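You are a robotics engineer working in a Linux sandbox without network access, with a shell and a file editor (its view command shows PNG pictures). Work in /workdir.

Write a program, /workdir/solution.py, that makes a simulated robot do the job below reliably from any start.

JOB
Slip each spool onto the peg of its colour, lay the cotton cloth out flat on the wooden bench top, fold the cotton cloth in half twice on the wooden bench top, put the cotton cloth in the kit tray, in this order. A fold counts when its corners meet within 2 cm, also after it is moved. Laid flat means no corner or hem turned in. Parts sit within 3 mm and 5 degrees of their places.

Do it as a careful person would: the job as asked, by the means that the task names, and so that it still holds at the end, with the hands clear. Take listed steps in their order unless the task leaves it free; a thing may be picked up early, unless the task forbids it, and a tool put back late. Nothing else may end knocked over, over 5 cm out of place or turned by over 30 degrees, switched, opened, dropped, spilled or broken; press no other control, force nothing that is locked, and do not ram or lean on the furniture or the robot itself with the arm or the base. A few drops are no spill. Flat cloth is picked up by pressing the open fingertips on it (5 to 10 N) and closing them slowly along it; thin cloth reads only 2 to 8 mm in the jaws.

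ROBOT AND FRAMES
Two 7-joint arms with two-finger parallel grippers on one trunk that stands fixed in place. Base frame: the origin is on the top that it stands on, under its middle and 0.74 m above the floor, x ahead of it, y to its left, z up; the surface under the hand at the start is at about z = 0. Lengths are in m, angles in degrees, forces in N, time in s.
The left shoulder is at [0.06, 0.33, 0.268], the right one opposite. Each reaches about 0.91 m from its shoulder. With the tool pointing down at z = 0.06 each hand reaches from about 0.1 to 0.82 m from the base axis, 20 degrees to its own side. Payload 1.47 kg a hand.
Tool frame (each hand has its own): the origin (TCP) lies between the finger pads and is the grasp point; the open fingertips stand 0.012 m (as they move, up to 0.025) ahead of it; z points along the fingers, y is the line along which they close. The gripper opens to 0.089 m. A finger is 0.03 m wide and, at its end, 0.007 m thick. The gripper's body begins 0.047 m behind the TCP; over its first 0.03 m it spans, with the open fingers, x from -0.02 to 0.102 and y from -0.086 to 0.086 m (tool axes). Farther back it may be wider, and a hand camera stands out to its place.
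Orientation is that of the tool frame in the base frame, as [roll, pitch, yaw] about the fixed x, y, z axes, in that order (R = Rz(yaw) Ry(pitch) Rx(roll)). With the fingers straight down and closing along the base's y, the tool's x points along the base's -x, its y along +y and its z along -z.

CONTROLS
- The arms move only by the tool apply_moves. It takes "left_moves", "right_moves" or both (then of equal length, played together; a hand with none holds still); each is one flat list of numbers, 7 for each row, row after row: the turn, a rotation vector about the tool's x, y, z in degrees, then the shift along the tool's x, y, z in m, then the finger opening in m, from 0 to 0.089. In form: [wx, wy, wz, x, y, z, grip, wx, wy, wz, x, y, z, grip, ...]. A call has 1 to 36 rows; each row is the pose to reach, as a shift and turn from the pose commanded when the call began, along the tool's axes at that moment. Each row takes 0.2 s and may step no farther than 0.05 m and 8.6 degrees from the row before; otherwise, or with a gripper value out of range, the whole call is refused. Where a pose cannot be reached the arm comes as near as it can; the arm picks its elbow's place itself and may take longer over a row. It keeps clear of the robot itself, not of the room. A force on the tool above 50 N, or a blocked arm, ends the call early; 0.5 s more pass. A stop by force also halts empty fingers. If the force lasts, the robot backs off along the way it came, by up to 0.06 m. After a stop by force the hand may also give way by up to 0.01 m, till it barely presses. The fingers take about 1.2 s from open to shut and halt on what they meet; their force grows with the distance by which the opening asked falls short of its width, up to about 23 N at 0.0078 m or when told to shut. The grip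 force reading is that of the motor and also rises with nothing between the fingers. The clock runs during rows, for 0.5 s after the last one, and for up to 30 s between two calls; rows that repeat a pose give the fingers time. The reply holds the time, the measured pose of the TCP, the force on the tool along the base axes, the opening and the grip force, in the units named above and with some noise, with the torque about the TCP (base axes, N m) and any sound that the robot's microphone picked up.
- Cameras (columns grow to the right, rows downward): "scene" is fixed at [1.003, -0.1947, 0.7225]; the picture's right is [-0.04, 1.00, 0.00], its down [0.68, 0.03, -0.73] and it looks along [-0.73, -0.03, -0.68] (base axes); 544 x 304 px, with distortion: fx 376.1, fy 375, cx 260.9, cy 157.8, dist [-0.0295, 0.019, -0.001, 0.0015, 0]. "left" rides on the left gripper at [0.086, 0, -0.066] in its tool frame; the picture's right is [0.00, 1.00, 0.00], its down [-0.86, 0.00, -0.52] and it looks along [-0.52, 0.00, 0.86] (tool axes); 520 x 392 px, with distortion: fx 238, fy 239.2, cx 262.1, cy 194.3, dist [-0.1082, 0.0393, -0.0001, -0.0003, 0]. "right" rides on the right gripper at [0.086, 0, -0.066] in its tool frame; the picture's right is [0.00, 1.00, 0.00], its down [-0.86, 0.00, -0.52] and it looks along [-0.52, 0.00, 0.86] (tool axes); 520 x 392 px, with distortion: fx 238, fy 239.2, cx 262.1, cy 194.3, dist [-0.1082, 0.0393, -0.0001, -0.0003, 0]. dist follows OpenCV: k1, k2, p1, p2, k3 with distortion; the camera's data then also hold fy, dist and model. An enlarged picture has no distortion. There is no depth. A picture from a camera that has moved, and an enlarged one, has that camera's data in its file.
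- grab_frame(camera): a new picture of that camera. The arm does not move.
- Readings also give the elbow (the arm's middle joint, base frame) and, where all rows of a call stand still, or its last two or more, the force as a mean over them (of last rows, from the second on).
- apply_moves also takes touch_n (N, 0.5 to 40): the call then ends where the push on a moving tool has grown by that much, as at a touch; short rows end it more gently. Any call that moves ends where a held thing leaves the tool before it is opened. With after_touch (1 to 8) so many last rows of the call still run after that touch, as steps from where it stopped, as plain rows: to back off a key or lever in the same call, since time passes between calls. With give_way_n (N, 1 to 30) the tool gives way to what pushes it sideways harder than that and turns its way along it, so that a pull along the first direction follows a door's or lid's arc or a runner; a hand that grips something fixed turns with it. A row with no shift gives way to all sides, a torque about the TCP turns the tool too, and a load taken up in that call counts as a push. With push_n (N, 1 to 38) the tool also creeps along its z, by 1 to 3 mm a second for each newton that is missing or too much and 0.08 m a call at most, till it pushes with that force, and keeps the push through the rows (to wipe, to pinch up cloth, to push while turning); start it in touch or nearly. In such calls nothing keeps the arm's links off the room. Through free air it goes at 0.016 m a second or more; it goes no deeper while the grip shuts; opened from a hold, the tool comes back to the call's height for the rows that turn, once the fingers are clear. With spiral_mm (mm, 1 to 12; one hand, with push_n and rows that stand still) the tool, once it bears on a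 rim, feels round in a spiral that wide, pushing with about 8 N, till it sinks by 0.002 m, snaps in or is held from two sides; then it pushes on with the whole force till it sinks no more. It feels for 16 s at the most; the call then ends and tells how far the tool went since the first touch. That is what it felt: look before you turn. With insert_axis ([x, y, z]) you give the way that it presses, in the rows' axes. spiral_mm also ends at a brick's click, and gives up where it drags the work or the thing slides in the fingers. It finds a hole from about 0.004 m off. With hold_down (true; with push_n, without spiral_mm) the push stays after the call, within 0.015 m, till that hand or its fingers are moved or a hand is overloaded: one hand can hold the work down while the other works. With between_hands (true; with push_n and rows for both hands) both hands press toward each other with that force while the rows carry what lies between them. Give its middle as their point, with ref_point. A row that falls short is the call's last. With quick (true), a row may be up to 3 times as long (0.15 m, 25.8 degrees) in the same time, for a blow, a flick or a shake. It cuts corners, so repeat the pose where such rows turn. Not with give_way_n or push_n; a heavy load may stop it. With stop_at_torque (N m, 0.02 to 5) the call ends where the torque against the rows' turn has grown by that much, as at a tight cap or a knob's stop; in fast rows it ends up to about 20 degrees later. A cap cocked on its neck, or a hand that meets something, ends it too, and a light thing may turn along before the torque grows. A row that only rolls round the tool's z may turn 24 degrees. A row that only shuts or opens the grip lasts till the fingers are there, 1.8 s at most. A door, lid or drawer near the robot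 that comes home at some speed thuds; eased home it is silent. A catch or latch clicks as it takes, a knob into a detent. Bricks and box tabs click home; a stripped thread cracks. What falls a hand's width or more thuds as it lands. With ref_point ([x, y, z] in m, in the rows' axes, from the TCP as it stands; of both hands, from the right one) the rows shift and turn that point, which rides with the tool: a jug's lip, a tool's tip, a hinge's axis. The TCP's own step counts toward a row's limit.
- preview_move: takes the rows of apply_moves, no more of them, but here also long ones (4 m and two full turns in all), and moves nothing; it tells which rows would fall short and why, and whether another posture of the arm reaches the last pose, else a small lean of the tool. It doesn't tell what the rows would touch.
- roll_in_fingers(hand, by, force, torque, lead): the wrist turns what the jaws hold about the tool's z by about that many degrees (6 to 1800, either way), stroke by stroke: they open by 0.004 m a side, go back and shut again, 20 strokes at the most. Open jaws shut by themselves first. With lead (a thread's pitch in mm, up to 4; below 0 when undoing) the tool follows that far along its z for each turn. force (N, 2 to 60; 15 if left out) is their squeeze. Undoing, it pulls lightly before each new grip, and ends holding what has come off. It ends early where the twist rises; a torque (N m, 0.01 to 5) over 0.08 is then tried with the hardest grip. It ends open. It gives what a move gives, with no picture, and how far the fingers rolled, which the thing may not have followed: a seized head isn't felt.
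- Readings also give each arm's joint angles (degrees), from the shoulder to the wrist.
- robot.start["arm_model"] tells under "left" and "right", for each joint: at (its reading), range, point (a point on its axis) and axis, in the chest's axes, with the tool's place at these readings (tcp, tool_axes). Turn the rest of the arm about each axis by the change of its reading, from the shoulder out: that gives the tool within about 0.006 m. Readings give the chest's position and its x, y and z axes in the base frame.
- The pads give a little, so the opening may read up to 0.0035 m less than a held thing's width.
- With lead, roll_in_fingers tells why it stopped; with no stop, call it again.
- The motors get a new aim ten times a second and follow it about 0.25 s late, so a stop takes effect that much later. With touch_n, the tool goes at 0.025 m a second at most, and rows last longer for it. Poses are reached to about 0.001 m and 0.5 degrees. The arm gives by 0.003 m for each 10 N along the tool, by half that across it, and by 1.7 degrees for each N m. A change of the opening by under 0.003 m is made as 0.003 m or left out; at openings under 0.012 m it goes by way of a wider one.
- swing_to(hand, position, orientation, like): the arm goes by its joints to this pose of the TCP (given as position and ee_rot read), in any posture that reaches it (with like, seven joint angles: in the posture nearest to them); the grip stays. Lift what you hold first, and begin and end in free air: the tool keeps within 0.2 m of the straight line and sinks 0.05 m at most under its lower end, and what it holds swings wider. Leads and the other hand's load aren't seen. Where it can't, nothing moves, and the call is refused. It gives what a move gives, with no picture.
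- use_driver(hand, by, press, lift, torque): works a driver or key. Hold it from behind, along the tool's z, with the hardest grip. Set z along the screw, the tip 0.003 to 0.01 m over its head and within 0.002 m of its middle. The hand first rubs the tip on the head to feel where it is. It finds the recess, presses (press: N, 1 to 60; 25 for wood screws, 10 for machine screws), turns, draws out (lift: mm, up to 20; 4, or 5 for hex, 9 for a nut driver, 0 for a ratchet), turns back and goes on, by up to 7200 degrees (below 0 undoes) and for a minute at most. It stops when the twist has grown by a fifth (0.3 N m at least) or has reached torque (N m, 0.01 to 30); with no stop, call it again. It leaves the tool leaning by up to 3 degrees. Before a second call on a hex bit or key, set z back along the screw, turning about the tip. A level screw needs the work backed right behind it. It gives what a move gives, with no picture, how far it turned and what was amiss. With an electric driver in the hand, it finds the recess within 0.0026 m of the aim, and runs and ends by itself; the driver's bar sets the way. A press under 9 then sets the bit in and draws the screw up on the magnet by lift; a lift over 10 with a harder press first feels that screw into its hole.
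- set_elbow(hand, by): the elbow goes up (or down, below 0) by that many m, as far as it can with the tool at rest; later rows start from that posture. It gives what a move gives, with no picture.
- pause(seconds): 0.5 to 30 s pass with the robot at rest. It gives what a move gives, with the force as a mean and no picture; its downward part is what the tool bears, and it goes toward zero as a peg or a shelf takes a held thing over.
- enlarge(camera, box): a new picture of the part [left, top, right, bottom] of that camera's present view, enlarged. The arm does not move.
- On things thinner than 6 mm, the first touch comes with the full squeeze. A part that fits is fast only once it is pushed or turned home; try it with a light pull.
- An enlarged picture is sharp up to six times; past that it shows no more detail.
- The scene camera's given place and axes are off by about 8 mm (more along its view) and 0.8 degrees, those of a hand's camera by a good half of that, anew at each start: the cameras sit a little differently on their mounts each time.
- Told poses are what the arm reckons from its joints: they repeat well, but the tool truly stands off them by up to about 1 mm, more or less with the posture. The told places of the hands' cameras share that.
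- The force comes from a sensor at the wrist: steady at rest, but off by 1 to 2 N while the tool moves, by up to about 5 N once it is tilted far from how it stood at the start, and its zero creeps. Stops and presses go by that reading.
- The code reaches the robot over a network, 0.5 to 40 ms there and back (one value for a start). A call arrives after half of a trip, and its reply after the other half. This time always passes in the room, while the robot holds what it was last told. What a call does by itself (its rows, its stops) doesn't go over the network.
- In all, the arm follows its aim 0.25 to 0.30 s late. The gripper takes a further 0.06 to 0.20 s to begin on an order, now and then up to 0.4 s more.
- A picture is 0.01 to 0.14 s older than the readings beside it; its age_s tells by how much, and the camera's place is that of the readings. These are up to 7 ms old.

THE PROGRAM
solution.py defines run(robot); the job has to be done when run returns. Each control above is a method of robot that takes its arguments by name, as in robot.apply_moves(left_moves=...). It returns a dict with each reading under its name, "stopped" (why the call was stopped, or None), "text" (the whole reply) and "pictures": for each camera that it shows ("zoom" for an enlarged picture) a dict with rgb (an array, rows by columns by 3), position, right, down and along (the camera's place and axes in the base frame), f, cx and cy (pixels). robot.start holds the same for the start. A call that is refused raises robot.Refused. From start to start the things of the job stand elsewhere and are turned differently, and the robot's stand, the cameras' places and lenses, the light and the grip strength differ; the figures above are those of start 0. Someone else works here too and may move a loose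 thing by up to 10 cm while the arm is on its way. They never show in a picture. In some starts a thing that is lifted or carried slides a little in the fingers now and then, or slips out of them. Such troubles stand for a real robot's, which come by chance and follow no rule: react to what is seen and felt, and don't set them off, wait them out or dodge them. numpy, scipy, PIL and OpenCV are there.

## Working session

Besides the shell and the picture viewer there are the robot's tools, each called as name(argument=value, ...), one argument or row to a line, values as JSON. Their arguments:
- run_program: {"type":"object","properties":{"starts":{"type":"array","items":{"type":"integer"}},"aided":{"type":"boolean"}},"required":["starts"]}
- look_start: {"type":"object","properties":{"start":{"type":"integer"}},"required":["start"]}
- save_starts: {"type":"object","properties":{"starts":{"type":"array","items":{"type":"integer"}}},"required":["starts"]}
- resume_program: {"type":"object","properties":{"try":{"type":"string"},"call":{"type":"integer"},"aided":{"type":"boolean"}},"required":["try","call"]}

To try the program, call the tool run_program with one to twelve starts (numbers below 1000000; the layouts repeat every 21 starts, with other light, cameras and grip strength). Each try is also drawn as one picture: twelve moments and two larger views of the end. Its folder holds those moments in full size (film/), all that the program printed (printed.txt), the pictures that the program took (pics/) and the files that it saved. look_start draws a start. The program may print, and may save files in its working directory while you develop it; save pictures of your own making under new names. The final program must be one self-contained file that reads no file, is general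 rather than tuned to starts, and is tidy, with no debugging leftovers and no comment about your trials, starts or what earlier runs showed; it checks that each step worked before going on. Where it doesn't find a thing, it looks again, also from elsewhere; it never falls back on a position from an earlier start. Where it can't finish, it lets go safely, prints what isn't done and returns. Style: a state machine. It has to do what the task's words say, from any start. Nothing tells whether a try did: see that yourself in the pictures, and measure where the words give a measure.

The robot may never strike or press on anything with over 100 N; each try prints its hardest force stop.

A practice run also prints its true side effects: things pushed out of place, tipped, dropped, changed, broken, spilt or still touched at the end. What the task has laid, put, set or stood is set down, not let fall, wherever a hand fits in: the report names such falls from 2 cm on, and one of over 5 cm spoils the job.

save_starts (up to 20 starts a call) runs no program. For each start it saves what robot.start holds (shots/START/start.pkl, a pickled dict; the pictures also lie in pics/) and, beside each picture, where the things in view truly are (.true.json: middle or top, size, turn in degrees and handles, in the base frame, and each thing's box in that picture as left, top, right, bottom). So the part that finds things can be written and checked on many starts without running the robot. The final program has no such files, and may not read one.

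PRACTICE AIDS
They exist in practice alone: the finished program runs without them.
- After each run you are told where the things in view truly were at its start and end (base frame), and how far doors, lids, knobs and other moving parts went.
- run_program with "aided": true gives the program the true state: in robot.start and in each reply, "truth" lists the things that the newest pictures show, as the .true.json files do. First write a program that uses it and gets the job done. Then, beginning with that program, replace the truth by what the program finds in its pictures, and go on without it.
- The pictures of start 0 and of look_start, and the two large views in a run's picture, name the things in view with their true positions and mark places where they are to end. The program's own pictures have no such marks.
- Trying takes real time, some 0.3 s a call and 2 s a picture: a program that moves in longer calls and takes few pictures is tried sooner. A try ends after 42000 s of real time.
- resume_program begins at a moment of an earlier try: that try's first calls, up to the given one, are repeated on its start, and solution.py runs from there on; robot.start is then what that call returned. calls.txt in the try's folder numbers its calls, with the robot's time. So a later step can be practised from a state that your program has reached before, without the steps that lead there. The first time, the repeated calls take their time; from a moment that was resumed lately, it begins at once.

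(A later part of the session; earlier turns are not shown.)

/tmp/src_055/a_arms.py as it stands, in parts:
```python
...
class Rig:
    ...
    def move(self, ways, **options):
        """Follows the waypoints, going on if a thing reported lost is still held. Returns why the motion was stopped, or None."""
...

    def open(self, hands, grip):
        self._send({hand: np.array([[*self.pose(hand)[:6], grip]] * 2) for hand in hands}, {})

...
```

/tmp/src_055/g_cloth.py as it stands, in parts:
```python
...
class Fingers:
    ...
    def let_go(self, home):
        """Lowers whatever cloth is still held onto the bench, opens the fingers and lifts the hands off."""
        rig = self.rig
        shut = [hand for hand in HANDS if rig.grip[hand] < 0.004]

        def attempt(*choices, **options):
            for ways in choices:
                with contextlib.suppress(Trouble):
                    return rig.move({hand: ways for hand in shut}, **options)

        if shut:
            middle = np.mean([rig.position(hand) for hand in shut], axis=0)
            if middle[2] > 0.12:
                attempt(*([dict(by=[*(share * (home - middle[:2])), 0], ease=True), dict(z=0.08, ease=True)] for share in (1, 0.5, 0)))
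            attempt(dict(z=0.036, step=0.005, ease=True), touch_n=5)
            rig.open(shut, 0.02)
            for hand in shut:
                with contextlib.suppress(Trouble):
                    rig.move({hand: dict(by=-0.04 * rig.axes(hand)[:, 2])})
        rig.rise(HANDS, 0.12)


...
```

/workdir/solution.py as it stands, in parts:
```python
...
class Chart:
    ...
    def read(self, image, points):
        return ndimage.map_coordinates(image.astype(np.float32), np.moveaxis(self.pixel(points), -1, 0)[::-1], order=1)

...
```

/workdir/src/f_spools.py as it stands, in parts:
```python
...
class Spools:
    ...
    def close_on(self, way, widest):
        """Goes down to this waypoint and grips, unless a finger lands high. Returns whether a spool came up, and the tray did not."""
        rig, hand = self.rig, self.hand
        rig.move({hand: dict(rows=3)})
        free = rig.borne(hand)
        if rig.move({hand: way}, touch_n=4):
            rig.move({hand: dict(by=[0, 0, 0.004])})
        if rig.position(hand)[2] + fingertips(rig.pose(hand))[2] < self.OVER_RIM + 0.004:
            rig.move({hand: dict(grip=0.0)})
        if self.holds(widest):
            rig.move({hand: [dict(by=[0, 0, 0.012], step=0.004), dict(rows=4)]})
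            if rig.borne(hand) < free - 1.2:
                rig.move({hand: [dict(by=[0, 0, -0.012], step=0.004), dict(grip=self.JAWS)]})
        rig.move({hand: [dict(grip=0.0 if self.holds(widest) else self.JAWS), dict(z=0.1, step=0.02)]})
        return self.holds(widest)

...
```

```bash
cd /workdir; python3 - <<'E'
p='src/f_spools.py'; s=open(p).read()
s=s.replace("""< self.OVER_RIM + 0.004:
            rig.move({hand: dict(grip=0.0)})""","""< self.OVER_RIM + 0.004:
            rig.set_jaws([hand], 0.0)""")
open(p,'w').write(s)
p='src/a_arms.py'; s=open(p).read()
s=s.replace("    def open(self, hands, grip):","    def set_jaws(self, hands, grip):")
open(p,'w').write(s)
p='src/g_cloth.py'; s=open(p).read()
s=s.replace("rig.open(shut, 0.02)","rig.set_jaws(shut, 0.02)")
open(p,'w').write(s)
E
dev/build.sh x; TOPPLE=30 timeout 500 dev/dryall.sh 2 4 | cut -c1-200;  timeout 500 dev/dryall.sh 5 7 | cut -c1-200; dev/build.sh dev /tmp/x.py; tail -2 solution.py; cat src/h_folds.py
```

```text
2 VMMMME.S.h.m.1.b.2.r.b.T.F sim 360.8 cpu 28 The job is done.
4 VMMMME.S.h.m.1.b.2.r.b.T.F sim 359.6 cpu 27 The job is done.
5 VMME.Sd.S.h.m.1.b.2.r.b.T.F sim 353.0 cpu 26 The job is done.
7 VMME.S.h.m.1.b.2.r.b.T.F sim 337.5 cpu 24 The job is done.
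Fingers.carry = _carry4
MAX_REAL = 4200


# ---------------------------------------------------------------- folding and stowing

def ends_of(corners):
    """The rear and the front corners of a rectangle, each as a dict by hand."""
    pairs = min((np.roll(corners, k, axis=0) for k in range(4)), key=lambda c: unit(c[0] + c[1] - c[2] - c[3])[0]).reshape(2, 2, 2)
    return [dict(zip(('right', 'left'), sorted(pair, key=lambda corner: corner[1]))) for pair in pairs]


def sideways(tips, z, heading=90, tilt=52, roll=0, toe=0, **more):
    """Waypoints for tilted hands that point at each other, `heading` running from the right one to the left one.

    Without roll, one finger of each lies above the other, and the cameras are on the side where the held cloth trails.
    Tilt and toe may be given for each hand.
    """
    ways = {}
    for h, tilt, toe in zip(HANDS, np.broadcast_to(tilt, 2), np.broadcast_to(toe, 2)):
        yaw, lean = heading - 90 - SIDE[h] * (roll + toe), tilt * towards(heading - 90 - SIDE[h] * (90 + toe))
        ways[h] = dict(p=[*tips[h], z] - finger_reach(0) * tool_axes(yaw, *lean)[:, 2], yaw=yaw, lean=lean, **more)
    return ways


def held(span, setting, **more):
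    """Waypoints for hands that hold an edge of the cloth between them: its middle, its heading, the roll, two tilts and two toes."""
    x, y, z, heading, roll, *angles = setting
    tips = {h: [x, y] + SIDE[h] * towards(heading) * span / 2 for h in HANDS}
    return sideways(tips, z, heading, angles[:2], roll, angles[2:], grip=0.0, **more)


class Brink:
    """Layers of cloth stay in register if they are clamped by their faces, so their end is slid out over the bench's front edge."""
    FINGER_LINE = 0.021
    DEEP = 0.022
    TOE = 6
    JAWS, JAMMED = 0.08, 0.006

    def __init__(self, rig, place, fingers):
        self.rig, self.place, self.fingers = rig, place, fingers
        self.sides = dict.fromkeys(HANDS, 0.0)

    def stick_out(self, corner):
        return corner[0] - self.rig.front

    @staticmethod
    def wanted(length):
        """How far a cloth folded to this length is to stick out. Of four layers, the shortest ends further back than of two."""
        return 0.025 if length > 0.75 * SIZE else 0.028

    def ends(self, corners, length):
        """The rear and front corners of a cloth of about this length. Those that droop over the edge are placed as if they did not."""
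        rear, front = ends_of(corners)
        for h in HANDS:
            seen = dist(front[h], rear[h])
            if self.stick_out(front[h]) < 0.003:
                self.sides[h] = seen
            known = self.sides[h] if abs(self.sides[h] - length) < 0.02 else length + 0.002
            front[h] = rear[h] + unit(front[h] - rear[h]) * max(seen, known)
        return rear, front

    def ready(self, rear, front, tries):
        """Whether both corners stick out far enough, and not too far. An end that stays slanted is accepted after a few tries."""
        errors = [self.stick_out(front[h]) - self.wanted(dist(front[h], rear[h])) for h in HANDS]
        return min(errors) > -0.005 - 0.001 * tries and max(errors) < 0.007 + 0.005 * tries

    def ideal(self, lane, length):
        """The rear and front corners of a cloth folded to this length, with its end sticking out."""
        x = self.rig.front + self.wanted(length)
        return [{h: np.array([x - back, lane + SIDE[h] * SIZE / 4]) for h in HANDS} for back in (length, 0)]

    def bring(self, rear, front):
        """Slides the folded cloth till its front end sticks out evenly."""
        end, length = middle_of(front), dist(middle_of(front), middle_of(rear))
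        run = unit(end - middle_of(rear) + length * perp(unit(front['right'] - front['left'])))
        out, inset = self.stick_out(end), max(0.065, self.stick_out(end) + 0.035)
        spot = end - inset * run
        slant = abs((front['left'] - front['right']) @ run)
        shift = self.wanted(length) + max(slant / 2 - 0.003, 0) - out + inset * (run[0] - 1)
        for hand, yaw in itertools.product(HANDS[::-1], (180, 90, 270)):
            way = dict(tip=[*spot, 0.012], yaw=yaw + bearing(run), lean=(0, 0), grip=OPEN)
            if self.fingers.slide({hand: way}, {hand: [dict(by=[shift, 0, 0], yaw=yaw, step=0.006, rows=4)]}):
                self.place.cloth_at = self.place.cloth_at + [shift, 0]
                return
        raise Trouble('the end of the cloth is out of reach')

    def tips(self, front):
        return {h: np.array([self.rig.front + self.FINGER_LINE, front[h][1] - SIDE[h] * self.DEEP]) for h in HANDS}

    def stages(self, front):
        """The waypoints for clamping these corners: hover, slip the fingers over them, shut.

        As far as the reach allows, the fingers go in deep at first, and the lower ones sweep outwards as they rise, to unbend a corner that droops.
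        """
        def at(out, aside, z, grip=self.JAWS, optional=False, **more):
            shifts = {h: np.array([out, SIDE[h] * aside]) * (spare[h] if optional else 1) for h in HANDS}
            return sideways({h: tips[h] + shifts[h] for h in HANDS}, z, toe=self.TOE, grip=grip, **more)

        tips = self.tips(front)
        spare = {h: max(1 - self.place.strain(h, tips[h], 0, 0.775) / 0.023, 0) for h in HANDS}
        enter = in_turn(at(0.015, 0.035, -0.01), at(0.003, 0.028, -0.01, step=0.01), at(0, -0.032, -0.01, optional=True, step=0.013))
        return at(0.025, 0.04, 0.073), enter, in_turn(at(0.009, 0, 0.003, 0.03, optional=True, rows=6), at(0, 0, 0.003, 0.0))

    def clamp(self, front, *stages):
        """Clamps these corners, if the stages can follow. Returns whether it did."""
        rig = self.rig
        hover, enter, shut = self.stages(front)
        if not rig.reach(hover, enter, shut, *stages):
            return False
        try:
            rig.go(enter, touch_n=12)
            self.fingers.carry(shut)
            if max(map(rig.width, HANDS)) > self.JAMMED:
                raise Trouble('a corner is doubled up between the fingers')
        except Trouble:
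            rig.move({h: [dict(grip=self.JAWS), enter[h][0], hover[h]] for h in HANDS})
            raise
        return True

    def allows(self, front, *stages):
        hover, *more = self.stages(front)
        state = self.rig.stance(hover)
        return bool(state and self.rig.can(*more, *stages, state=state))

    @staticmethod
    def release(heading, out, up):
        """Opens the fingers and draws the lower ones out from under the cloth."""
        return {h: [dict(grip=0.018), dict(by=[*(out * SIDE[h] * towards(heading)), up], step=0.01), dict(by=[0, 0, 0.065])] for h in HANDS}


class Folding:
    """The two folds."""
    DRAW_DOWN = [(0.235, 0.195, 0), (0.145, 0.168, 0), (0.085, 0.125, 3), (0.015, 0.048, 10), (0, 0.028, 10)]
    TURN_OVER = [(0.003, 0.012), (0.06, 0.024), (0.2, 0.065), (0.35, 0.114), (0.5, 0.162),
                 (0.56, 0.162), (0.7, 0.117), (0.82, 0.079), (0.94, 0.04), (1, 0.0195)]
    SLUMP = 0.004

    def __init__(self, rig, place, fingers, brink):
        self.rig, self.place, self.fingers, self.brink = rig, place, fingers, brink

    def first(self, corners):
        """Pinches the cloth up along its middle line and draws the hanging halves onto the bench, to lie square to its front edge.

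        If it can be done, the front half goes underneath: its corners curl downwards and so do not catch on the bench.
        """
        rig, fingers = self.rig, self.fingers
        middles = (corners + np.roll(corners, 1, axis=0)) / 2
        lines = sorted(((middles[k], middles[k - 2]) for k in range(4)), key=lambda ends: (ends[0] - ends[1]) @ [1, -2])
        lanes = list(itertools.islice(filter(self.workable, self.place.lanes(SIZE + 0.012, SIZE / 4 + 0.01)), 3))
        off = both(dict(grip=0.02), dict(by=[0, 0.035, 0.008], rows=3), dict(z=0.12, lean=(0, 0), ease=True))
        for left, right in lines[:3]:
            across, middle, span = unit(left - right), (left + right) / 2, dist(left, right) - 0.032
            heading = bearing(across) % 360
            stances = fingers.stances({h: fingers.grips(h, middle + SIDE[h] * across * span / 2, heading + 90, 0.045) for h in HANDS})
            for slant, lane, ways in itertools.product((0, 25, 35), lanes, stances):
                centre = np.array([rig.front - 0.012 - SIZE / 2, lane])
                lift, lay = self.draw_down(middle, heading, span - 0.003, {h: ways[h]['yaw'] - heading for h in HANDS}, centre, slant)
                if rig.reach(fingers.hover(ways), fingers.descent(ways), lift, lay, off):
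                    fingers.pinch(ways, {h: -0.004 * SIDE[h] * across for h in HANDS})
                    fingers.carry(lift)
                    fingers.carry(lay)
                    rig.move(off)
                    self.place.cloth_at = centre
                    return
        raise Trouble('there is no way to make the first fold')

    def draw_down(self, middle, heading, span, yaws, centre, slant):
        """One stage that lifts the middle line and turns it square to the front edge, and one that lays the halves down to the left.

        With a slant, the left hand keeps its wrist away from the right arm.
        """
        def at(to_go):
            return centre + [0, SIZE / 4 - 0.01 - to_go]

        start, top = at(self.DRAW_DOWN[0][0]), self.DRAW_DOWN[0][1] + 0.015
        lift = [abreast(middle + (start - middle) * share ** 2, heading + (180 - heading) * share, span, top, yaws, grip=0.0, step=0.028, ease=True)
                for share in np.linspace(0, 1, 2 + int(abs(180 - heading) / 15))]
        lay = [abreast(at(to_go), 180, span, z, yaws, lean=(0, -lean), step=0.022, ease=True, rows=1 if k else 5)
               for k, (to_go, z, lean) in enumerate(self.DRAW_DOWN)]
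        for step in lift[1:] + lay[:-2] if slant else ():
            step['left']['lean'] = 0, -slant
        return in_turn(*lift), in_turn(*lay)

    def workable(self, lane):
        """Whether the second fold can be made in this lane, even if the cloth lies a little off."""
        ends = (self.brink.ideal(lane + off, SIZE + 0.008) for off in (-0.012, 0.012))
        return all(any(self.brink.allows(front, *stages) for stages in self.turn_overs(rear, front)) for rear, front in ends)

    def turn_overs(self, rear, front):
        """Ways to turn the clamped end over onto the rear end and let go of it."""
        brink = self.brink
        first = brink.tips(front)
        last = {h: rear[h] + [brink.stick_out(front[h]) - brink.FINGER_LINE, -SIDE[h] * (brink.DEEP + 0.003)] for h in HANDS}
        for bulge, tilt in itertools.product((12, 0), (48, 42, 36)):
            path = [sideways({h: first[h] + k * (last[h] - first[h]) for h in HANDS}, z, tilt=52 + bulge * np.sin(np.pi * k) + (tilt - 52) * k,
                             roll=180 * k, toe=brink.TOE * (1 - k), grip=0.0, step=0.018) for k, z in self.TURN_OVER]
            yield in_turn(*path), brink.release(90, 0.035, 0.013)

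    def dragged(self, corner):
        """How far forward this corner of the lower half has been dragged, as the right hand sees it shortly before landing."""
        return np.clip(rear_edge(self.place.eyes.wide('right'), corner) - corner[0], 0.0, 0.022)

    def second(self, rear, front):
        for path, release in self.turn_overs(rear, front):
            if self.brink.clamp(front, path, release):
                self.fingers.carry({h: own[:-2] for h, own in path.items()})
                landings = [{h: [dict(way, by=[shift, 0, 0]) for way in own[-2:]] for h, own in path.items()}
                            for shift in (self.SLUMP + self.dragged(rear['right']), self.SLUMP, 0)]
                self.fingers.carry(next((landing for landing in landings if self.rig.can(landing, release)), landings[-1]))
                self.rig.move(release)
                self.place.cloth_at = middle_of(rear) + [SIZE / 4, 0]
                return
        raise Trouble('there is no way to make the second fold')


class Stowing:
    """Turns the folded cloth so that its open end sticks out, clamps all layers there, and lays it in the tray."""
    LIFT = [(0.001, 0.012, 0, 52, Brink.TOE), (0.01, 0.024, 8, 52, Brink.TOE), (0.08, 0.11, 50, 58, 0), (0.15, 0.19, 90, 60, 0)]
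    LAY = [(0.19, 0.24), (0.19, 0.18), (0.15, 0.135), (0.1, 0.1), (0.05, 0.065), (0.015, 0.04), (0, 0.025)]
    LAG = 13

    def __init__(self, rig, place, fingers, brink):
        self.rig, self.place, self.fingers, self.brink = rig, place, fingers, brink

    def workable(self, lane):
        """Whether the cloth can be taken to the tray from this lane, even if it lies a little off."""
        brink = self.brink
        fronts = (brink.ideal(lane + off, SIZE / 2)[1] for off in (-0.01, 0.01))
        return all(brink.allows(front) and any(brink.allows(front, *stages) for stages in self.journeys(front)) for front in fronts)

    def turn_round(self, rear, front):
        rig, centre = self.rig, (middle_of(rear) + middle_of(front)) / 2
        askew = bearing(middle_of(front) - middle_of(rear))
        for lane in filter(self.workable, self.place.lanes(SIZE / 2 + 0.012, SIZE / 4 + 0.01, centre[1])[:10]):
            pivot = np.array([rig.front - 0.155, self.place.lanes(0.29, 0.13, lane)[0]])
            end = np.array([rig.front - SIZE / 4 - 0.005, lane])
            for hand, sense in itertools.product(HANDS[::-1], (1, -1)):
                yaw = 90 * round(rig.arm[hand].azimuth(pivot) / 90) + 180 - 90 * sense
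                way = dict(tip=[*centre, 0.014], yaw=yaw + askew, lean=(0, 0), grip=OPEN)
                path = [dict(by=[*(pivot - centre), 0], yaw=yaw, step=0.009), *(dict(yaw=yaw + sense * (turn + self.LAG), rows=10) for turn in (55, 118, 180)),
                        dict(by=[*(end - pivot), 0], step=0.008)]
                if self.fingers.slide({hand: way}, {hand: path}):
                    self.place.cloth_at = end
                    return
        raise Trouble('there is no way to turn the folded cloth round')

    def layings(self, span):
        """Ways to lay the hanging cloth in the large compartment, as the first and the last setting of the hands.

        The squarest and most central come first; the later ones leave the right hand more room.
        """
        rig, tray, (run, height) = self.rig, self.place.tray, self.LAY[0]
        square = (bearing(tray.along) - 45) % 90 + 45
        headings = sorted((abs(askew) / 6 + abs(axis + askew - 90) / 30, axis + askew)
                          for axis in (square - 90, square, square + 90) for askew in (0, 8, -8, 15, -15))
        bays = tray.bay + np.array([[0, 0], [0.016, -0.008], [-0.008, -0.018], [0.026, -0.016]])
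        for bay, (_, heading), (roll, rolled) in itertools.product(bays, headings[:7], ((140, 180), (90, 0))):
            start, end = (bay + (SIZE / 4 - 0.008 - to_go) * towards(heading - 90 + rolled) for to_go in (run, 0))
            lasts = (np.array([*end, self.LAY[-1][1], heading, rolled, left, right, 0, 0]) for right in (24, 32, 42) for left in (46, 34))
            for last in itertools.islice((last for last in lasts if rig.stance(held(span, last), spare=0.004)), 4):
                left, right = last[5:7]
                firsts = (np.array([*start, height, heading, roll, *angles])
                          for angles in ((left, right, 0, 0), (left, 50, 0, 20), (left, 40, 0, -25), (left, 55, 0, -45), (60, 50, 30, 20)))
                for first in itertools.islice((first for first in firsts if rig.stance(held(span, first), spare=0.01)), 2):
                    yield first, last

    def journeys(self, front):
        """Ways to carry the clamped cloth to the tray, lay it down and let go of it."""
        tips, (run, height) = self.brink.tips(front), self.LAY[0]
        (x, y), span = middle_of(tips), dist(*tips.values()) - 0.006
        lift = [[x - back, y, z, 90, roll, tilt, tilt, toe, toe] for back, z, roll, tilt, toe in self.LIFT]
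        for first, last in self.layings(span):
            top = np.array([*lift[-1][:2], height, 90, first[4], 52, 52, 0, 0])
            over = [top + np.r_[[k] * 5, [min(2 * k, 1)] * 4] * (first - top) for k in np.linspace(0, 1, 5)]
            lay = [np.insert(np.delete(last + to_go / run * (first - last), 2), 2, z) for to_go, z in self.LAY]
            yield (in_turn(*(held(span, setting, step=0.021) for setting in lift + over)),
                   in_turn(*(held(span, setting, step=0.016, rows=1 if k else 6) for k, setting in enumerate(lay))),
                   self.brink.release(last[3], 0.027, 0.027))

    def stow(self, front):
        for journey, lay, release in self.journeys(front):
            if self.brink.clamp(front, journey, lay, release):
                self.fingers.carry(journey)
                self.place.cloth_at = self.place.tray.bay
                self.fingers.carry(lay)
                self.rig.move(release)
                return
        raise Trouble('there is no way to carry the cloth to the tray')
```

run_program(
  starts=[190,191,192,193,194,195,196,197,198,199,200,201],
  aided=true,
)

```text
start 190: the program ran to its end; ended at 381 s after 201 calls; force stops 0; side effects: none; picture: runs/057_start190/film.png
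truly, at the start (base frame, m): twine spool middle [0.298, 0.312, 0.027], turned 86.0 degrees; twine spool middle [0.398, 0.315, 0.027], turned 86.0 degrees; twine spool middle [0.316, 0.441, 0.027], turned 86.0 degrees; twine spool middle [0.414, 0.41, 0.027], turned 86.0 degrees; cotton cloth middle [0.325, -0.259, 0.025], its own corners [[0.236, -0.337, 0.003], [0.325, -0.317, 0.025], [0.4, -0.356, 0.001], [0.31, -0.148, 0.001]], 26% lying open; wooden bench top top [0.218, 0.23, 0.0], turned 90.0 degrees; kit tray top [0.36, 0.368, 0.006], turned -94.0 degrees; kit tray middle [0.391, 0.366, 0.025], turned -94.0 degrees
truly, at the end (base frame, m): twine spool middle [0.526, 0.448, 0.027], turned 106.0 degrees; twine spool middle [0.523, 0.388, 0.027], turned 96.0 degrees; twine spool middle [0.519, 0.328, 0.027], turned 64.0 degrees; twine spool middle [0.514, 0.269, 0.027], turned 67.0 degrees; cotton cloth middle [0.356, 0.375, 0.009], its own corners [[0.277, 0.463, 0.008], [0.278, 0.464, 0.007], [0.282, 0.463, 0.007], [0.275, 0.46, 0.008]], 26% lying open; wooden bench top top [0.218, 0.23, 0.0], turned 90.0 degrees; kit tray top [0.362, 0.368, 0.006], turned -93.0 degrees; kit tray middle [0.393, 0.366, 0.025], turned -93.0 degrees

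start 191: the program ran to its end; ended at 430 s after 229 calls; force stops 0; side effects: none; picture: runs/057_start191/film.png
truly, at the start (base frame, m): twine spool middle [0.406, 0.414, 0.027], turned -5.0 degrees; twine spool middle [0.407, 0.313, 0.027], turned -5.0 degrees; twine spool middle [0.535, 0.392, 0.027], turned -5.0 degrees; twine spool middle [0.501, 0.295, 0.027], turned -5.0 degrees; cotton cloth middle [0.31, -0.317, 0.024], its own corners [[0.234, -0.409, 0.004], [0.303, -0.358, 0.022], [0.433, -0.393, 0.01], [0.286, -0.225, 0.001]], 25% lying open; wooden bench top top [0.218, 0.18, 0.0], turned 90.0 degrees; kit tray top [0.461, 0.35, 0.006], turned 175.0 degrees; kit tray middle [0.458, 0.319, 0.025], turned 175.0 degrees
truly, at the end (base frame, m): twine spool middle [0.538, 0.184, 0.027], turned -35.0 degrees; twine spool middle [0.478, 0.189, 0.027], turned -21.0 degrees; twine spool middle [0.419, 0.195, 0.027], turned -33.0 degrees; twine spool middle [0.359, 0.2, 0.027], turned -24.0 degrees; cotton cloth middle [0.458, 0.351, 0.011], its own corners [[0.378, 0.441, 0.007], [0.378, 0.442, 0.007], [0.384, 0.427, 0.007], [0.387, 0.437, 0.007]], 25% lying open; wooden bench top top [0.218, 0.18, 0.0], turned 90.0 degrees; kit tray top [0.462, 0.35, 0.006], turned 175.0 degrees; kit tray middle [0.459, 0.319, 0.025], turned 175.0 degrees

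start 192: the program ran to its end; ended at 514 s after 270 calls; force stops 0; side effects: none; picture: runs/057_start192/film.png
truly, at the start (base frame, m): twine spool middle [0.243, 0.301, 0.027], turned 67.0 degrees; twine spool middle [0.339, 0.271, 0.027], turned 67.0 degrees; twine spool middle [0.303, 0.417, 0.027], turned 67.0 degrees; twine spool middle [0.385, 0.354, 0.027], turned 67.0 degrees; cotton cloth middle [0.315, -0.363, 0.024], its own corners [[0.258, -0.474, 0.001], [0.327, -0.406, 0.024], [0.368, -0.386, 0.001], [0.221, -0.314, 0.001]], 21% lying open; wooden bench top top [0.218, 0.18, 0.0], turned 90.0 degrees; kit tray top [0.32, 0.333, 0.006], turned -113.0 degrees; kit tray middle [0.349, 0.321, 0.025], turned -113.0 degrees
truly, at the end (base frame, m): twine spool middle [0.502, 0.349, 0.027], turned 78.0 degrees; twine spool middle [0.478, 0.294, 0.027], turned 73.0 degrees; twine spool middle [0.453, 0.239, 0.027], turned 33.0 degrees; twine spool middle [0.43, 0.184, 0.027], turned 42.0 degrees; cotton cloth middle [0.31, 0.334, 0.009], its own corners [[0.272, 0.444, 0.011], [0.267, 0.445, 0.01], [0.272, 0.443, 0.007], [0.268, 0.445, 0.013]], 26% lying open; wooden bench top top [0.218, 0.18, 0.0], turned 90.0 degrees; kit tray top [0.321, 0.331, 0.006], turned -114.0 degrees; kit tray middle [0.35, 0.318, 0.025], turned -114.0 degrees

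start 193: the program ran to its end; ended at 416 s after 224 calls; force stops 0; side effects: none; picture: runs/057_start193/film.png
truly, at the start (base frame, m): twine spool middle [0.316, 0.303, 0.027], turned 78.0 degrees; twine spool middle [0.416, 0.292, 0.027], turned 78.0 degrees; twine spool middle [0.354, 0.428, 0.027], turned 78.0 degrees; twine spool middle [0.446, 0.383, 0.027], turned 78.0 degrees; cotton cloth middle [0.266, -0.302, 0.022], its own corners [[0.166, -0.359, 0.002], [0.271, -0.348, 0.001], [0.345, -0.41, 0.001], [0.275, -0.192, 0.001]], 29% lying open; wooden bench top top [0.218, 0.18, 0.0], turned 90.0 degrees; kit tray top [0.386, 0.35, 0.006], turned -102.0 degrees; kit tray middle [0.417, 0.343, 0.025], turned -102.0 degrees
truly, at the end (base frame, m): twine spool middle [0.562, 0.405, 0.027], turned 92.0 degrees; twine spool middle [0.55, 0.346, 0.027], turned 85.0 degrees; twine spool middle [0.537, 0.289, 0.027], turned 54.0 degrees; twine spool middle [0.525, 0.229, 0.027], turned 59.0 degrees; cotton cloth middle [0.369, 0.346, 0.012], its own corners [[0.315, 0.449, 0.022], [0.316, 0.448, 0.023], [0.32, 0.444, 0.015], [0.318, 0.437, 0.018]], 24% lying open; wooden bench top top [0.218, 0.18, 0.0], turned 90.0 degrees; kit tray top [0.388, 0.35, 0.006], turned -102.0 degrees; kit tray middle [0.419, 0.344, 0.025], turned -102.0 degrees

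start 194: the program ran to its end; ended at 629 s after 321 calls; force stops 0; side effects: none; picture: runs/057_start194/film.png
truly, at the start (base frame, m): twine spool middle [0.446, 0.281, 0.027], turned -173.0 degrees; twine spool middle [0.423, 0.378, 0.027], turned -173.0 degrees; twine spool middle [0.316, 0.273, 0.027], turned -173.0 degrees; twine spool middle [0.328, 0.376, 0.027], turned -173.0 degrees; cotton cloth middle [0.253, -0.3, 0.022], its own corners [[0.219, -0.426, 0.018], [0.294, -0.336, 0.008], [0.326, -0.326, 0.008], [0.195, -0.239, 0.001]], 23% lying open; wooden bench top top [0.218, 0.23, 0.0], turned 90.0 degrees; kit tray top [0.379, 0.331, 0.006], turned 7.0 degrees; kit tray middle [0.375, 0.362, 0.025], turned 7.0 degrees
truly, at the end (base frame, m): twine spool middle [0.272, 0.475, 0.027], turned -130.0 degrees; twine spool middle [0.332, 0.481, 0.027], turned -151.0 degrees; twine spool middle [0.392, 0.489, 0.027], turned -136.0 degrees; twine spool middle [0.451, 0.496, 0.027], turned -159.0 degrees; cotton cloth middle [0.372, 0.324, 0.009], its own corners [[0.278, 0.393, 0.007], [0.277, 0.392, 0.01], [0.282, 0.398, 0.009], [0.28, 0.401, 0.011]], 26% lying open; wooden bench top top [0.218, 0.23, 0.0], turned 90.0 degrees; kit tray top [0.381, 0.328, 0.006], turned 7.0 degrees; kit tray middle [0.377, 0.359, 0.025], turned 7.0 degrees

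start 195: the program ran to its end; ended at 2006 s after 1046 calls; force stops 0; side effects: none; picture: runs/057_start195/film.png
truly, at the start (base frame, m): twine spool middle [0.376, 0.237, 0.027], turned 150.0 degrees; twine spool middle [0.416, 0.329, 0.027], turned 150.0 degrees; twine spool middle [0.268, 0.31, 0.027], turned 150.0 degrees; twine spool middle [0.339, 0.385, 0.027], turned 150.0 degrees; cotton cloth middle [0.23, -0.342, 0.025], its own corners [[0.204, -0.465, 0.001], [0.276, -0.387, 0.001], [0.287, -0.361, 0.003], [0.178, -0.259, 0.001]], 24% lying open; wooden bench top top [0.167, 0.18, 0.0], turned 90.0 degrees; kit tray top [0.352, 0.318, 0.006], turned -30.0 degrees; kit tray middle [0.368, 0.345, 0.025], turned -30.0 degrees
truly, at the end (base frame, m): twine spool middle [0.355, 0.497, 0.027], turned -164.0 degrees; twine spool middle [0.407, 0.467, 0.027], turned 173.0 degrees; twine spool middle [0.459, 0.437, 0.027], turned 172.0 degrees; twine spool middle [0.511, 0.407, 0.027], turned 148.0 degrees; cotton cloth middle [0.461, -0.077, -0.007], its own corners [[0.293, -0.253, 0.001], [0.594, -0.238, -0.05], [0.581, 0.096, -0.066], [0.291, 0.102, 0.001]], 84% lying open; wooden bench top top [0.167, 0.18, 0.0], turned 90.0 degrees; kit tray top [0.353, 0.315, 0.006], turned -30.0 degrees; kit tray middle [0.369, 0.342, 0.025], turned -30.0 degrees

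start 196: the program ran to its end; ended at 384 s after 204 calls; force stops 0; side effects: none; picture: runs/057_start196/film.png
truly, at the start (base frame, m): twine spool middle [0.463, 0.205, 0.027], turned -132.0 degrees; twine spool middle [0.382, 0.264, 0.027], turned -132.0 degrees; twine spool middle [0.369, 0.114, 0.027], turned -132.0 degrees; twine spool middle [0.311, 0.2, 0.027], turned -132.0 degrees; cotton cloth middle [0.286, -0.361, 0.022], its own corners [[0.199, -0.453, 0.001], [0.303, -0.394, 0.001], [0.412, -0.392, 0.008], [0.206, -0.273, 0.001]], 29% lying open; wooden bench top top [0.218, 0.13, 0.0], turned 90.0 degrees; kit tray top [0.379, 0.199, 0.006], turned 48.0 degrees; kit tray middle [0.356, 0.22, 0.025], turned 48.0 degrees
truly, at the end (base frame, m): twine spool middle [0.205, 0.237, 0.027], turned -148.0 degrees; twine spool middle [0.245, 0.282, 0.027], turned -135.0 degrees; twine spool middle [0.286, 0.326, 0.027], turned -99.0 degrees; twine spool middle [0.326, 0.371, 0.027], turned -96.0 degrees; cotton cloth middle [0.379, 0.203, 0.009], its own corners [[0.375, 0.321, 0.008], [0.375, 0.316, 0.007], [0.377, 0.316, 0.007], [0.377, 0.325, 0.009]], 26% lying open; wooden bench top top [0.218, 0.13, 0.0], turned 90.0 degrees; kit tray top [0.383, 0.198, 0.006], turned 48.0 degrees; kit tray middle [0.359, 0.219, 0.025], turned 48.0 degrees

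start 197: the program ran to its end; ended at 430 s after 226 calls; force stops 0; side effects: none; picture: runs/057_start197/film.png
truly, at the start (base frame, m): twine spool middle [0.391, 0.236, 0.027], turned 158.0 degrees; twine spool middle [0.418, 0.333, 0.027], turned 158.0 degrees; twine spool middle [0.274, 0.293, 0.027], turned 158.0 degrees; twine spool middle [0.334, 0.377, 0.027], turned 158.0 degrees; cotton cloth middle [0.264, -0.358, 0.026], its own corners [[0.221, -0.457, 0.001], [0.3, -0.385, 0.001], [0.396, -0.385, 0.001], [0.187, -0.276, 0.001]], 27% lying open; wooden bench top top [0.218, 0.18, 0.0], turned 90.0 degrees; kit tray top [0.357, 0.313, 0.006], turned -22.0 degrees; kit tray middle [0.368, 0.342, 0.025], turned -22.0 degrees
truly, at the end (base frame, m): twine spool middle [0.334, 0.499, 0.027], turned -155.0 degrees; twine spool middle [0.39, 0.475, 0.027], turned -179.0 degrees; twine spool middle [0.445, 0.452, 0.027], turned -176.0 degrees; twine spool middle [0.5, 0.429, 0.027], turned 161.0 degrees; cotton cloth middle [0.345, 0.32, 0.009], its own corners [[0.298, 0.428, 0.011], [0.298, 0.429, 0.007], [0.298, 0.428, 0.008], [0.301, 0.429, 0.008]], 26% lying open; wooden bench top top [0.218, 0.18, 0.0], turned 90.0 degrees; kit tray top [0.357, 0.317, 0.006], turned -22.0 degrees; kit tray middle [0.369, 0.346, 0.025], turned -22.0 degrees

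start 198: the program ran to its end; ended at 453 s after 245 calls; force stops 0; side effects: none; picture: runs/057_start198/film.png
truly, at the start (base frame, m): twine spool middle [0.312, 0.392, 0.027], turned 31.0 degrees; twine spool middle [0.372, 0.311, 0.027], turned 31.0 degrees; twine spool middle [0.428, 0.451, 0.027], turned 31.0 degrees; twine spool middle [0.459, 0.352, 0.027], turned 31.0 degrees; cotton cloth middle [0.264, -0.359, 0.02], its own corners [[0.218, -0.48, 0.011], [0.309, -0.404, 0.001], [0.345, -0.398, 0.018], [0.201, -0.288, 0.001]], 28% lying open; wooden bench top top [0.218, 0.18, 0.0], turned 90.0 degrees; kit tray top [0.394, 0.373, 0.006], turned -149.0 degrees; kit tray middle [0.41, 0.346, 0.025], turned -149.0 degrees
truly, at the end (base frame, m): twine spool middle [0.555, 0.279, 0.027], turned 12.0 degrees; twine spool middle [0.503, 0.248, 0.027], turned 26.0 degrees; twine spool middle [0.452, 0.217, 0.027], turned -1.0 degrees; twine spool middle [0.401, 0.186, 0.027], turned 5.0 degrees; cotton cloth middle [0.392, 0.372, 0.011], its own corners [[0.27, 0.387, 0.012], [0.276, 0.395, 0.007], [0.284, 0.381, 0.007], [0.285, 0.412, 0.007]], 26% lying open; wooden bench top top [0.218, 0.18, 0.0], turned 90.0 degrees; kit tray top [0.396, 0.369, 0.006], turned -149.0 degrees; kit tray middle [0.412, 0.342, 0.025], turned -149.0 degrees

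start 199: the program ran to its end; ended at 467 s after 287 calls; force stops 0; side effects: kit cloth on the floor; picture: runs/057_start199/film.png
truly, at the start (base frame, m): twine spool middle [0.357, 0.366, 0.027], turned -21.0 degrees; twine spool middle [0.331, 0.269, 0.027], turned -21.0 degrees; twine spool middle [0.475, 0.311, 0.027], turned -21.0 degrees; twine spool middle [0.416, 0.226, 0.027], turned -21.0 degrees; cotton cloth middle [0.227, -0.374, 0.025], its own corners [[0.157, -0.471, 0.001], [0.246, -0.443, 0.018], [0.344, -0.434, 0.002], [0.171, -0.297, 0.001]], 24% lying open; wooden bench top top [0.218, 0.13, 0.0], turned 90.0 degrees; kit tray top [0.392, 0.29, 0.006], turned 159.0 degrees; kit tray middle [0.381, 0.261, 0.025], turned 159.0 degrees
truly, at the end (base frame, m): twine spool middle [0.422, 0.112, 0.027], turned -59.0 degrees; twine spool middle [0.366, 0.133, 0.027], turned -41.0 degrees; twine spool middle [0.31, 0.154, 0.027], turned -53.0 degrees; twine spool middle [0.253, 0.175, 0.027], turned -44.0 degrees; cotton cloth middle [0.664, -0.146, -0.729], its own corners [[0.63, 0.066, -0.739], [0.6, -0.187, -0.739], [0.566, -0.328, -0.734], [0.59, -0.106, -0.729]], 32% lying open; wooden bench top top [0.218, 0.13, 0.0], turned 90.0 degrees; kit tray top [0.394, 0.292, 0.006], turned 159.0 degrees; type leaflet middle [-0.057, -0.835, 0.523], turned 90.0 degrees; kit tray middle [0.383, 0.262, 0.025], turned 159.0 degrees; shadow box leaflet middle [-0.057, -0.835, 0.213], turned 90.0 degrees

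start 200: the program ran to its end; ended at 458 s after 237 calls; force stops 0; side effects: none; picture: runs/057_start200/film.png
truly, at the start (base frame, m): twine spool middle [0.465, 0.252, 0.027], turned 161.0 degrees; twine spool middle [0.489, 0.35, 0.027], turned 161.0 degrees; twine spool middle [0.346, 0.304, 0.027], turned 161.0 degrees; twine spool middle [0.402, 0.391, 0.027], turned 161.0 degrees; cotton cloth middle [0.314, -0.249, 0.024], its own corners [[0.254, -0.363, 0.001], [0.33, -0.295, 0.026], [0.389, -0.289, 0.011], [0.25, -0.18, 0.001]], 22% lying open; wooden bench top top [0.218, 0.23, 0.0], turned 90.0 degrees; kit tray top [0.428, 0.327, 0.006], turned -19.0 degrees; kit tray middle [0.438, 0.357, 0.025], turned -19.0 degrees
truly, at the end (base frame, m): twine spool middle [0.399, 0.513, 0.027], turned -158.0 degrees; twine spool middle [0.455, 0.491, 0.027], turned 180.0 degrees; twine spool middle [0.512, 0.47, 0.027], turned -178.0 degrees; twine spool middle [0.567, 0.449, 0.027], turned 163.0 degrees; cotton cloth middle [0.418, 0.329, 0.009], its own corners [[0.369, 0.436, 0.008], [0.367, 0.438, 0.009], [0.37, 0.435, 0.007], [0.367, 0.436, 0.008]], 26% lying open; wooden bench top top [0.218, 0.23, 0.0], turned 90.0 degrees; kit tray top [0.428, 0.333, 0.006], turned -20.0 degrees; kit tray middle [0.439, 0.362, 0.025], turned -20.0 degrees

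start 201: the program ran to its end; ended at 385 s after 202 calls; force stops 0; side effects: none; picture: runs/057_start201/film.png
truly, at the start (base frame, m): twine spool middle [0.453, 0.334, 0.027], turned -102.0 degrees; twine spool middle [0.353, 0.344, 0.027], turned -102.0 degrees; twine spool middle [0.417, 0.208, 0.027], turned -102.0 degrees; twine spool middle [0.324, 0.253, 0.027], turned -102.0 degrees; cotton cloth middle [0.312, -0.343, 0.026], its own corners [[0.224, -0.427, 0.013], [0.313, -0.405, 0.001], [0.407, -0.431, 0.004], [0.303, -0.241, 0.001]], 24% lying open; wooden bench top top [0.218, 0.18, 0.0], turned 90.0 degrees; kit tray top [0.384, 0.287, 0.006], turned 78.0 degrees; kit tray middle [0.353, 0.293, 0.025], turned 78.0 degrees
truly, at the end (base frame, m): twine spool middle [0.212, 0.227, 0.027], turned -136.0 degrees; twine spool middle [0.224, 0.286, 0.027], turned -119.0 degrees; twine spool middle [0.235, 0.345, 0.027], turned -72.0 degrees; twine spool middle [0.247, 0.404, 0.027], turned -63.0 degrees; cotton cloth middle [0.379, 0.287, 0.009], its own corners [[0.319, 0.389, 0.009], [0.309, 0.385, 0.01], [0.314, 0.384, 0.007], [0.315, 0.388, 0.01]], 26% lying open; wooden bench top top [0.218, 0.18, 0.0], turned 90.0 degrees; kit tray top [0.385, 0.285, 0.006], turned 79.0 degrees; kit tray middle [0.354, 0.291, 0.025], turned 79.0 degrees
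```

```bash
cd /workdir; python3 dev/seq.py 057; grep -vE "^  \[" runs/057_start199/log.txt | cut -c1-260 | sed -n 12,70p
```

```text
190 M M [72:0.26] L0(#0:2.3 H0.29,331) [90:0.8] h [104:1.0] sm [126:1.0] F1 [138:0.51/8] b [147:0.53/10] F2 [166:0.27/7] R [177:0.27/7] b [186:0.26/7] STOW [200:0.26/8] FIN t 379.6 real 795 

191 M M [73:0.25] L0(#0:1.6 H0.23,255) [92:0.69] L180(#0:2.9 H0.30,310) [110:0.77] h [124:0.98] sm [146:1.0] F1 [158:0.51/10] b [167:0.5/18] b [176:0.49/18] F2 [194:0.25/11] R [205:0.27/11] b [214:0.24/12] STOW [228:0.25/16] FIN t 428.8 real 896 

192 M M [76:0.21] L180(#2:0.9 H0.12,311) [94:0.44] L180(#0:1.5 H0.30,229) [113:0.46] L0(#0:2.5 H0.31,282) [132:0.75] h [146:0.88] L0(#0:3.5 H0.30,328) [164:0.82] h [178:1.0] sm [198:0.99] F1 [210:0.5/13] b [219:0.53/15] F2 [237:0.27/14] R [248:0.26/12] b [257:0.26/16] STOW [269:0.26/7] FIN t 512.2 real 1235 

193 M M [73:0.29] L0(#0:2.3 H0.23,255) [92:0.67] L180(#0:2.4 H0.31,299) [111:0.74] h [125:0.99] sm [146:1.0] F1 [162:0.51/21] b [171:0.51/26] F2 [189:0.25/16] R [200:0.26/16] b [209:0.25/16] STOW [223:0.24/13] FIN t 414.1 real 890 

194 M M [76:0.23] L180(#1:1.1 H0.19,229) [95:0.43] h [108:0.42] L180(#1:1.9 H0.17,315) [127:0.35] L180(#0:2.6 H0.28,268) [146:0.59] L0(#1:1.9 H0.27,235) [165:0.67] L0(#0:3.0 H0.27,297) [184:0.87] L0(#0:2.6 H0.29,314) [202:0.81] h [216:1.0] sm [240:1.0] F1 [256:0.5/9] b [265:0.5/20] F2 [284:0.27/17] R [295:0.26/15] b [304:0.27/21] STOW [320:0.26/10] FIN t 626.1 real 1430 

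195 M M [74:0.24] L0(#1:1.4 H0.13,321) [92:0.44] L180(#0:2.4 H0.31,267) [111:0.64] L0(#0:2.7 H0.29,248) [130:0.81] L0(#0:2.3 H0.25,314) [148:0.82] L180(#0:2.2 H0.30,300) [167:0.71] h [181:0.98] L0(#0:1.5 H0.31,338) [199:0.83] h [213:1.0] L0(#0:1.2 H0.30,325) [231:0.82] h [245:0.99] L0(#0:1.3 H0.29,333) [259:0.82] h [271:0.98] L0(#0:1.4 H0.30,325) [289:0.83] h [303:1.0] L0(#0:1.4 H0.30,331) [321:0.82] h [335:0.98] L0(#0:1.3 H0.30,324) [353:0.82] h [367:1.0] L0(#0:1.5 H0.30,345) [385:0.82] h [400:0.99] L0(#0:1.3 H0.30,329) [418:0.82] h [432:0.98] L0(#0:1.4 H0.30,344) [450:0.82] h [464:0.99] L0(#0:1.3 H0.30,323) [482:0.82] h [496:1.0] L0(#0:1.4 H0.29,344) [514:0.83] h [529:1.0] L0(#0:1.4 H0.30,322) [547:0.82] h [561:0.98] L0(#0:1.3 H0.30,334) [579:0.82] h [594:0.98] L0(#0:1.2 H0.30,324) [612:0.84] h [626:1.0] L0(#0:1.6 H0.30,333) [644:0.82] h [658:0.98] L0(#0:1.4 H0.30,325) [676:0.82] h [691:0.99] L0(#0:1.5 H0.30,343) [709:0.82] h [724:0.99] L0(#0:1.2 H0.30,325) [742:0.82] h [756:0.98] L0(#0:1.3 H0.30,343) [770:0.83] h [782:0.99] L0(#0:1.3 H0.30,324) [800:0.82] h [815:0.98] L0(#0:1.4 H0.30,344) [833:0.84] h [847:1.0] L0(#0:1.4 H0.30,322) [865:0.83] h [879:0.99] L0(#0:1.5 H0.30,340) [893:0.83] h [906:1.0] L0(#0:1.3 H0.30,324) [924:0.82] h [938:0.98] L0(#0:1.4 H0.30,333) [956:0.82] h [971:0.99] L0(#0:1.4 H0.30,324) [989:0.84] h [1003:0.98] L0(#0:1.5 H0.29,331) [1021:0.82] h [1035:0.99] L0(#0:1.3 H0.30,325) t 2005.8 real 4277 

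196 M M [76:0.29] L0(#0:2.2 H0.28,302) [90:0.8] h [104:0.99] sm [124:1.0] F1 [140:0.5/4] b [149:0.51/9] F2 [167:0.26/10] R [178:0.27/9] b [187:0.26/10] STOW [203:0.26/9] FIN t 381.1 real 806 

197 M M [72:0.27] L0(#0:2.5 H0.28,287) [91:0.85] L180(#0:3.6 H0.32,329) [105:0.7] h [120:1.0] sm [145:1.0] F1 [161:0.52/14] b [171:0.52/14] F2 [189:0.27/7] R [200:0.26/7] b [209:0.26/17] STOW [225:0.26/4] FIN t 428.4 real 910 

198 M M [78:0.28] d(0.0) [92:0.47] L180(#0:2.6 H0.25,321) [116:0.66] L180(#0:3.3 H0.31,313) [130:0.76] h [144:0.99] sm [167:0.99] F1 [183:0.51/18] b [192:0.52/18] F2 [210:0.26/26] R [221:0.26/25] b [230:0.25/27] STOW [244:0.26/31] FIN t 451.1 real 967 

199 M M [74:0.24] !<the arm fell short> [97:0.58] !<the fingers did not get hold of the cloth> [121:0.58] L0(fresh2:1.6 H0.19,341) [156:0.32] !<no corner of the cloth is in reach> [172:0.32] !<stopped (right hand): the arm was blocked; th> [191:0.32] !<no corner of the cloth is in reach> [207:0.32] !<no corner of the cloth is in reach> [223:0.32] !<the fingers did not get hold of the cloth> [255:0.32] !<no corner of the cloth is in reach> [271:0.32] !<no corner of the cloth is in reach> [287:0.32] !<no corner of the cloth is in reach> t 466.8 real 705 

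200 M M [71:0.22] d(0.02) [85:0.36] L0(#1:2.0 H0.24,275) [104:0.65] L180(#0:3.0 H0.32,307) [123:0.73] h [138:1.0] sm [158:1.0] F1 [174:0.5/4] b [183:0.5/4] F2 [202:0.27/9] R [213:0.26/10] b [222:0.26/12] STOW [236:0.26/5] FIN t 455.8 real 968 

201 M M [74:0.24] L0(#0:1.8 H0.29,346) [92:0.8] h [106:1.0] sm [126:1.0] F1 [138:0.53/9] b [147:0.51/15] F2 [165:0.27/13] R [176:0.27/12] b [185:0.27/13] STOW [201:0.26/11] FIN t 382.6 real 773 

STATE feel_edge t 92.1 real 133
FRONT 0.6189
STATE inspect t 101.6 real 142
SEEN inspect0 area 0.24 cut 0 None -> spread
TRUE inspect0 call 74 [[157, -471, 1], [246, -443, 18], [344, -434, 2], [171, -297, 1]] open 0.24 top 0.078 spread [100, 221]
STATE spread t 107.6 real 149
CHOICES stale 0 [(2.2, [318, -414], [175, -296]), (1.8, [160, -426], [337, -402]), (1.2, [318, -414], [312, -341]), (1.2, [160, -426], [337, -402])]
PINCH ({'left': ([167, -298], 193, [-12.0, -3.0]), 'right': ([319, -406], 437, [3.0, 12.0])}, [(0.0021, 27.8), (0.0021, 27.5)])
LAY_BY failed (None, 0, [([175, -296], '#0:2.2'), ([318, -414], '#0:2.2')], 'arms(22, 1)12')
TROUBLE the arm fell short ['spread:2097', 'spread:1575', '<genexpr>:1575', 'g:2249', 'lay_by:1629', '_carry4:2295', '_carry3:2286', '_carry2:2276', 'carry:1446', 'go:353'] arms(22, 1)12
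TRUE trouble call 81 [[163, -466, 6], [244, -453, 17], [317, -413, 113], [195, -283, 108]] open 0.27 top 0.148 spread [127, 212]
spread: the arm fell short
STATE inspect t 132.5 real 217
SEEN inspect0 area 0.56 cut 0 ('corners', [[543, -219], [476, -3], [167, -200], [327, -383]], 'sides', [271, 226, 366, 243], 'gaps', [8, 44, 12, 20]) -> spread
TRUE inspect0 call 97 [[170, -187, 1], [362, -357, 1], [535, -223, 1], [371, -92, 14]] open 0.58 top 0.038 spread [219, 367]
STATE spread t 141.9 real 226
CHOICES stale 0 [(1.7, [207, -186], [346, -329]), (1.5, [325, -56], [201, -207]), (1.3, [498, -218], [335, -51]), (0.8, [492, -114], [201, -207])]
PINCH failed ({'left': ([323, -64], 433, [-7.0, -23.0]), 'right': ([194, -211], 209, [-11.0, -6.0])}, [(0.0681, 0.0), (0.0029, 4.6)])
LAY_BY failed (None, 180, [([325, -56], '#1:1.5'), ([201, -207], '#1:1.5')], 'arms(12, 12)-37')
TROUBLE the fingers did not get hold of the cloth ['spread:2097', 'spread:1575', '<genexpr>:1575', 'g:2249', 'lay_by:1628', 'g:2249', 'pinch:1443'] arms(12, 12)-37
TRUE trouble call 113 [[183, -215, 15], [358, -354, 1], [535, -223, 1], [369, -86, 13]] open 0.57 top 0.036 spread [220, 352]
spread: the fingers did not get hold of the cloth
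STATE inspect t 175.1 real 313
SEEN inspect0 area 0.567 cut 0 ('corners', [[551, -215], [461, 0], [161, -203], [332, -374]], 'sides', [271, 233, 362, 241], 'gaps', [16, 40, 13, 19]) -> spread
TRUE inspect0 call 121 [[170, -202, 1], [358, -354, 1], [535, -223, 1], [368, -86, 13]] open 0.58 top 0.037 spread [220, 366]
STATE spread t 178.7 real 318
CHOICES stale 1 [(1.6, [479, -153], [279, -266]), (1.6, [386, -78], [305, -293]), (1.6, [494, -162], [287, -146]), (0.9, [211, -200], [337, -321])]
PINCH ({'left': ([287, -146], 169, [-0.0, 0.0]), 'right': ([494, -162], 169, [-0.0, 0.0])}, [(0.0021, 11.2), (0.0023, 4.5)])
HANG 0.186 span 341 max 0.231
TRUE hang call 132 [[364, 94, 253], [329, -170, 99], [329, -376, 331], [338, -99, 215]] open 0.14 top 0.365 spread [198, 478]
LAYPATH [[288, 271], [633, 32]] {'left': [90.0, 0.0, 0.0], 'right': [90.0, -24.0, -1.0]}
LAY_BY (True, 0, [([287, -146], 'fresh2:1.6'), ([494, -162], 'fresh2:1.6')], [469, -150])
STATE inspect t 216.4 real 443
SEEN inspect0 area 0.013 cut 0 None -> spread
TRUE inspect0 call 156 [[630, 66, -739], [600, -187, -739], [566, -328, -734], [590, -106, -729]] open 0.32 top -0.701 spread [145, 399]
STATE spread t 247.6 real 472
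CHOICES stale 0 []
DRAW (False, [81, -851], 0.0, [434, -150])
DRAW (False, [56, -832], 0.0, [434, -150])
DRAW (False, [66, -905], 0.0, [434, -150])
DRAW (False, [49, -897], 0.0, [434, -150])
DRAW (False, [46, -874], 0.0, [434, -150])
TROUBLE no corner of the cloth is in reach ['spread:2097', 'spread:1586'] rack-55
TRUE trouble call 156 [[630, 66, -739], [600, -187, -739], [566, -328, -734], [590, -106, -729]] open 0.32 top -0.701 spread [145, 399]
spread: no corner of the cloth is in reach
STATE inspect t 247.6 real 482
SEEN inspect0 area 0.014 cut 0 None -> spread
TRUE inspect0 call 172 [[630, 66, -739], [600, -187, -739], [566, -328, -734], [590, -106, -729]] open 0.32 top -0.701 spread [145, 399]
STATE spread t 279.0 real 508
CHOICES stale 1 []
DRAW failed (None, [417, -609], 0.0, [434, -150])
TROUBLE stopped (right hand): the arm was blocked; the commanded pose is now the measured one ['spread:2097', 'spread:1585', '<genexpr>:1585', 'g:2249', 'draw:1687', 'alone:1131', '<genexpr>:1131', 'reach:446', '<genexpr>:446', 'swing:409'] IKl[391,-627,34][76
TRUE trouble call 173 [[630, 66, -739], [600, -187, -739], [566, -328, -734], [590, -106, -729]] open 0.32 top -0.701 spread [145, 399]
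spread: stopped (right hand): the arm was blocked; the commanded pose is now the measured one
STATE inspect t 281.0 real 510
SEEN inspect0 area 0.013 cut 0 None -> spread
TRUE inspect0 call 191 [[630, 66, -739], [600, -187, -739], [566, -328, -734], [590, -106, -729]] open 0.32 top -0.701 spread [145, 399]
STATE spread t 305.5 real 534
CHOICES stale 2 []
```

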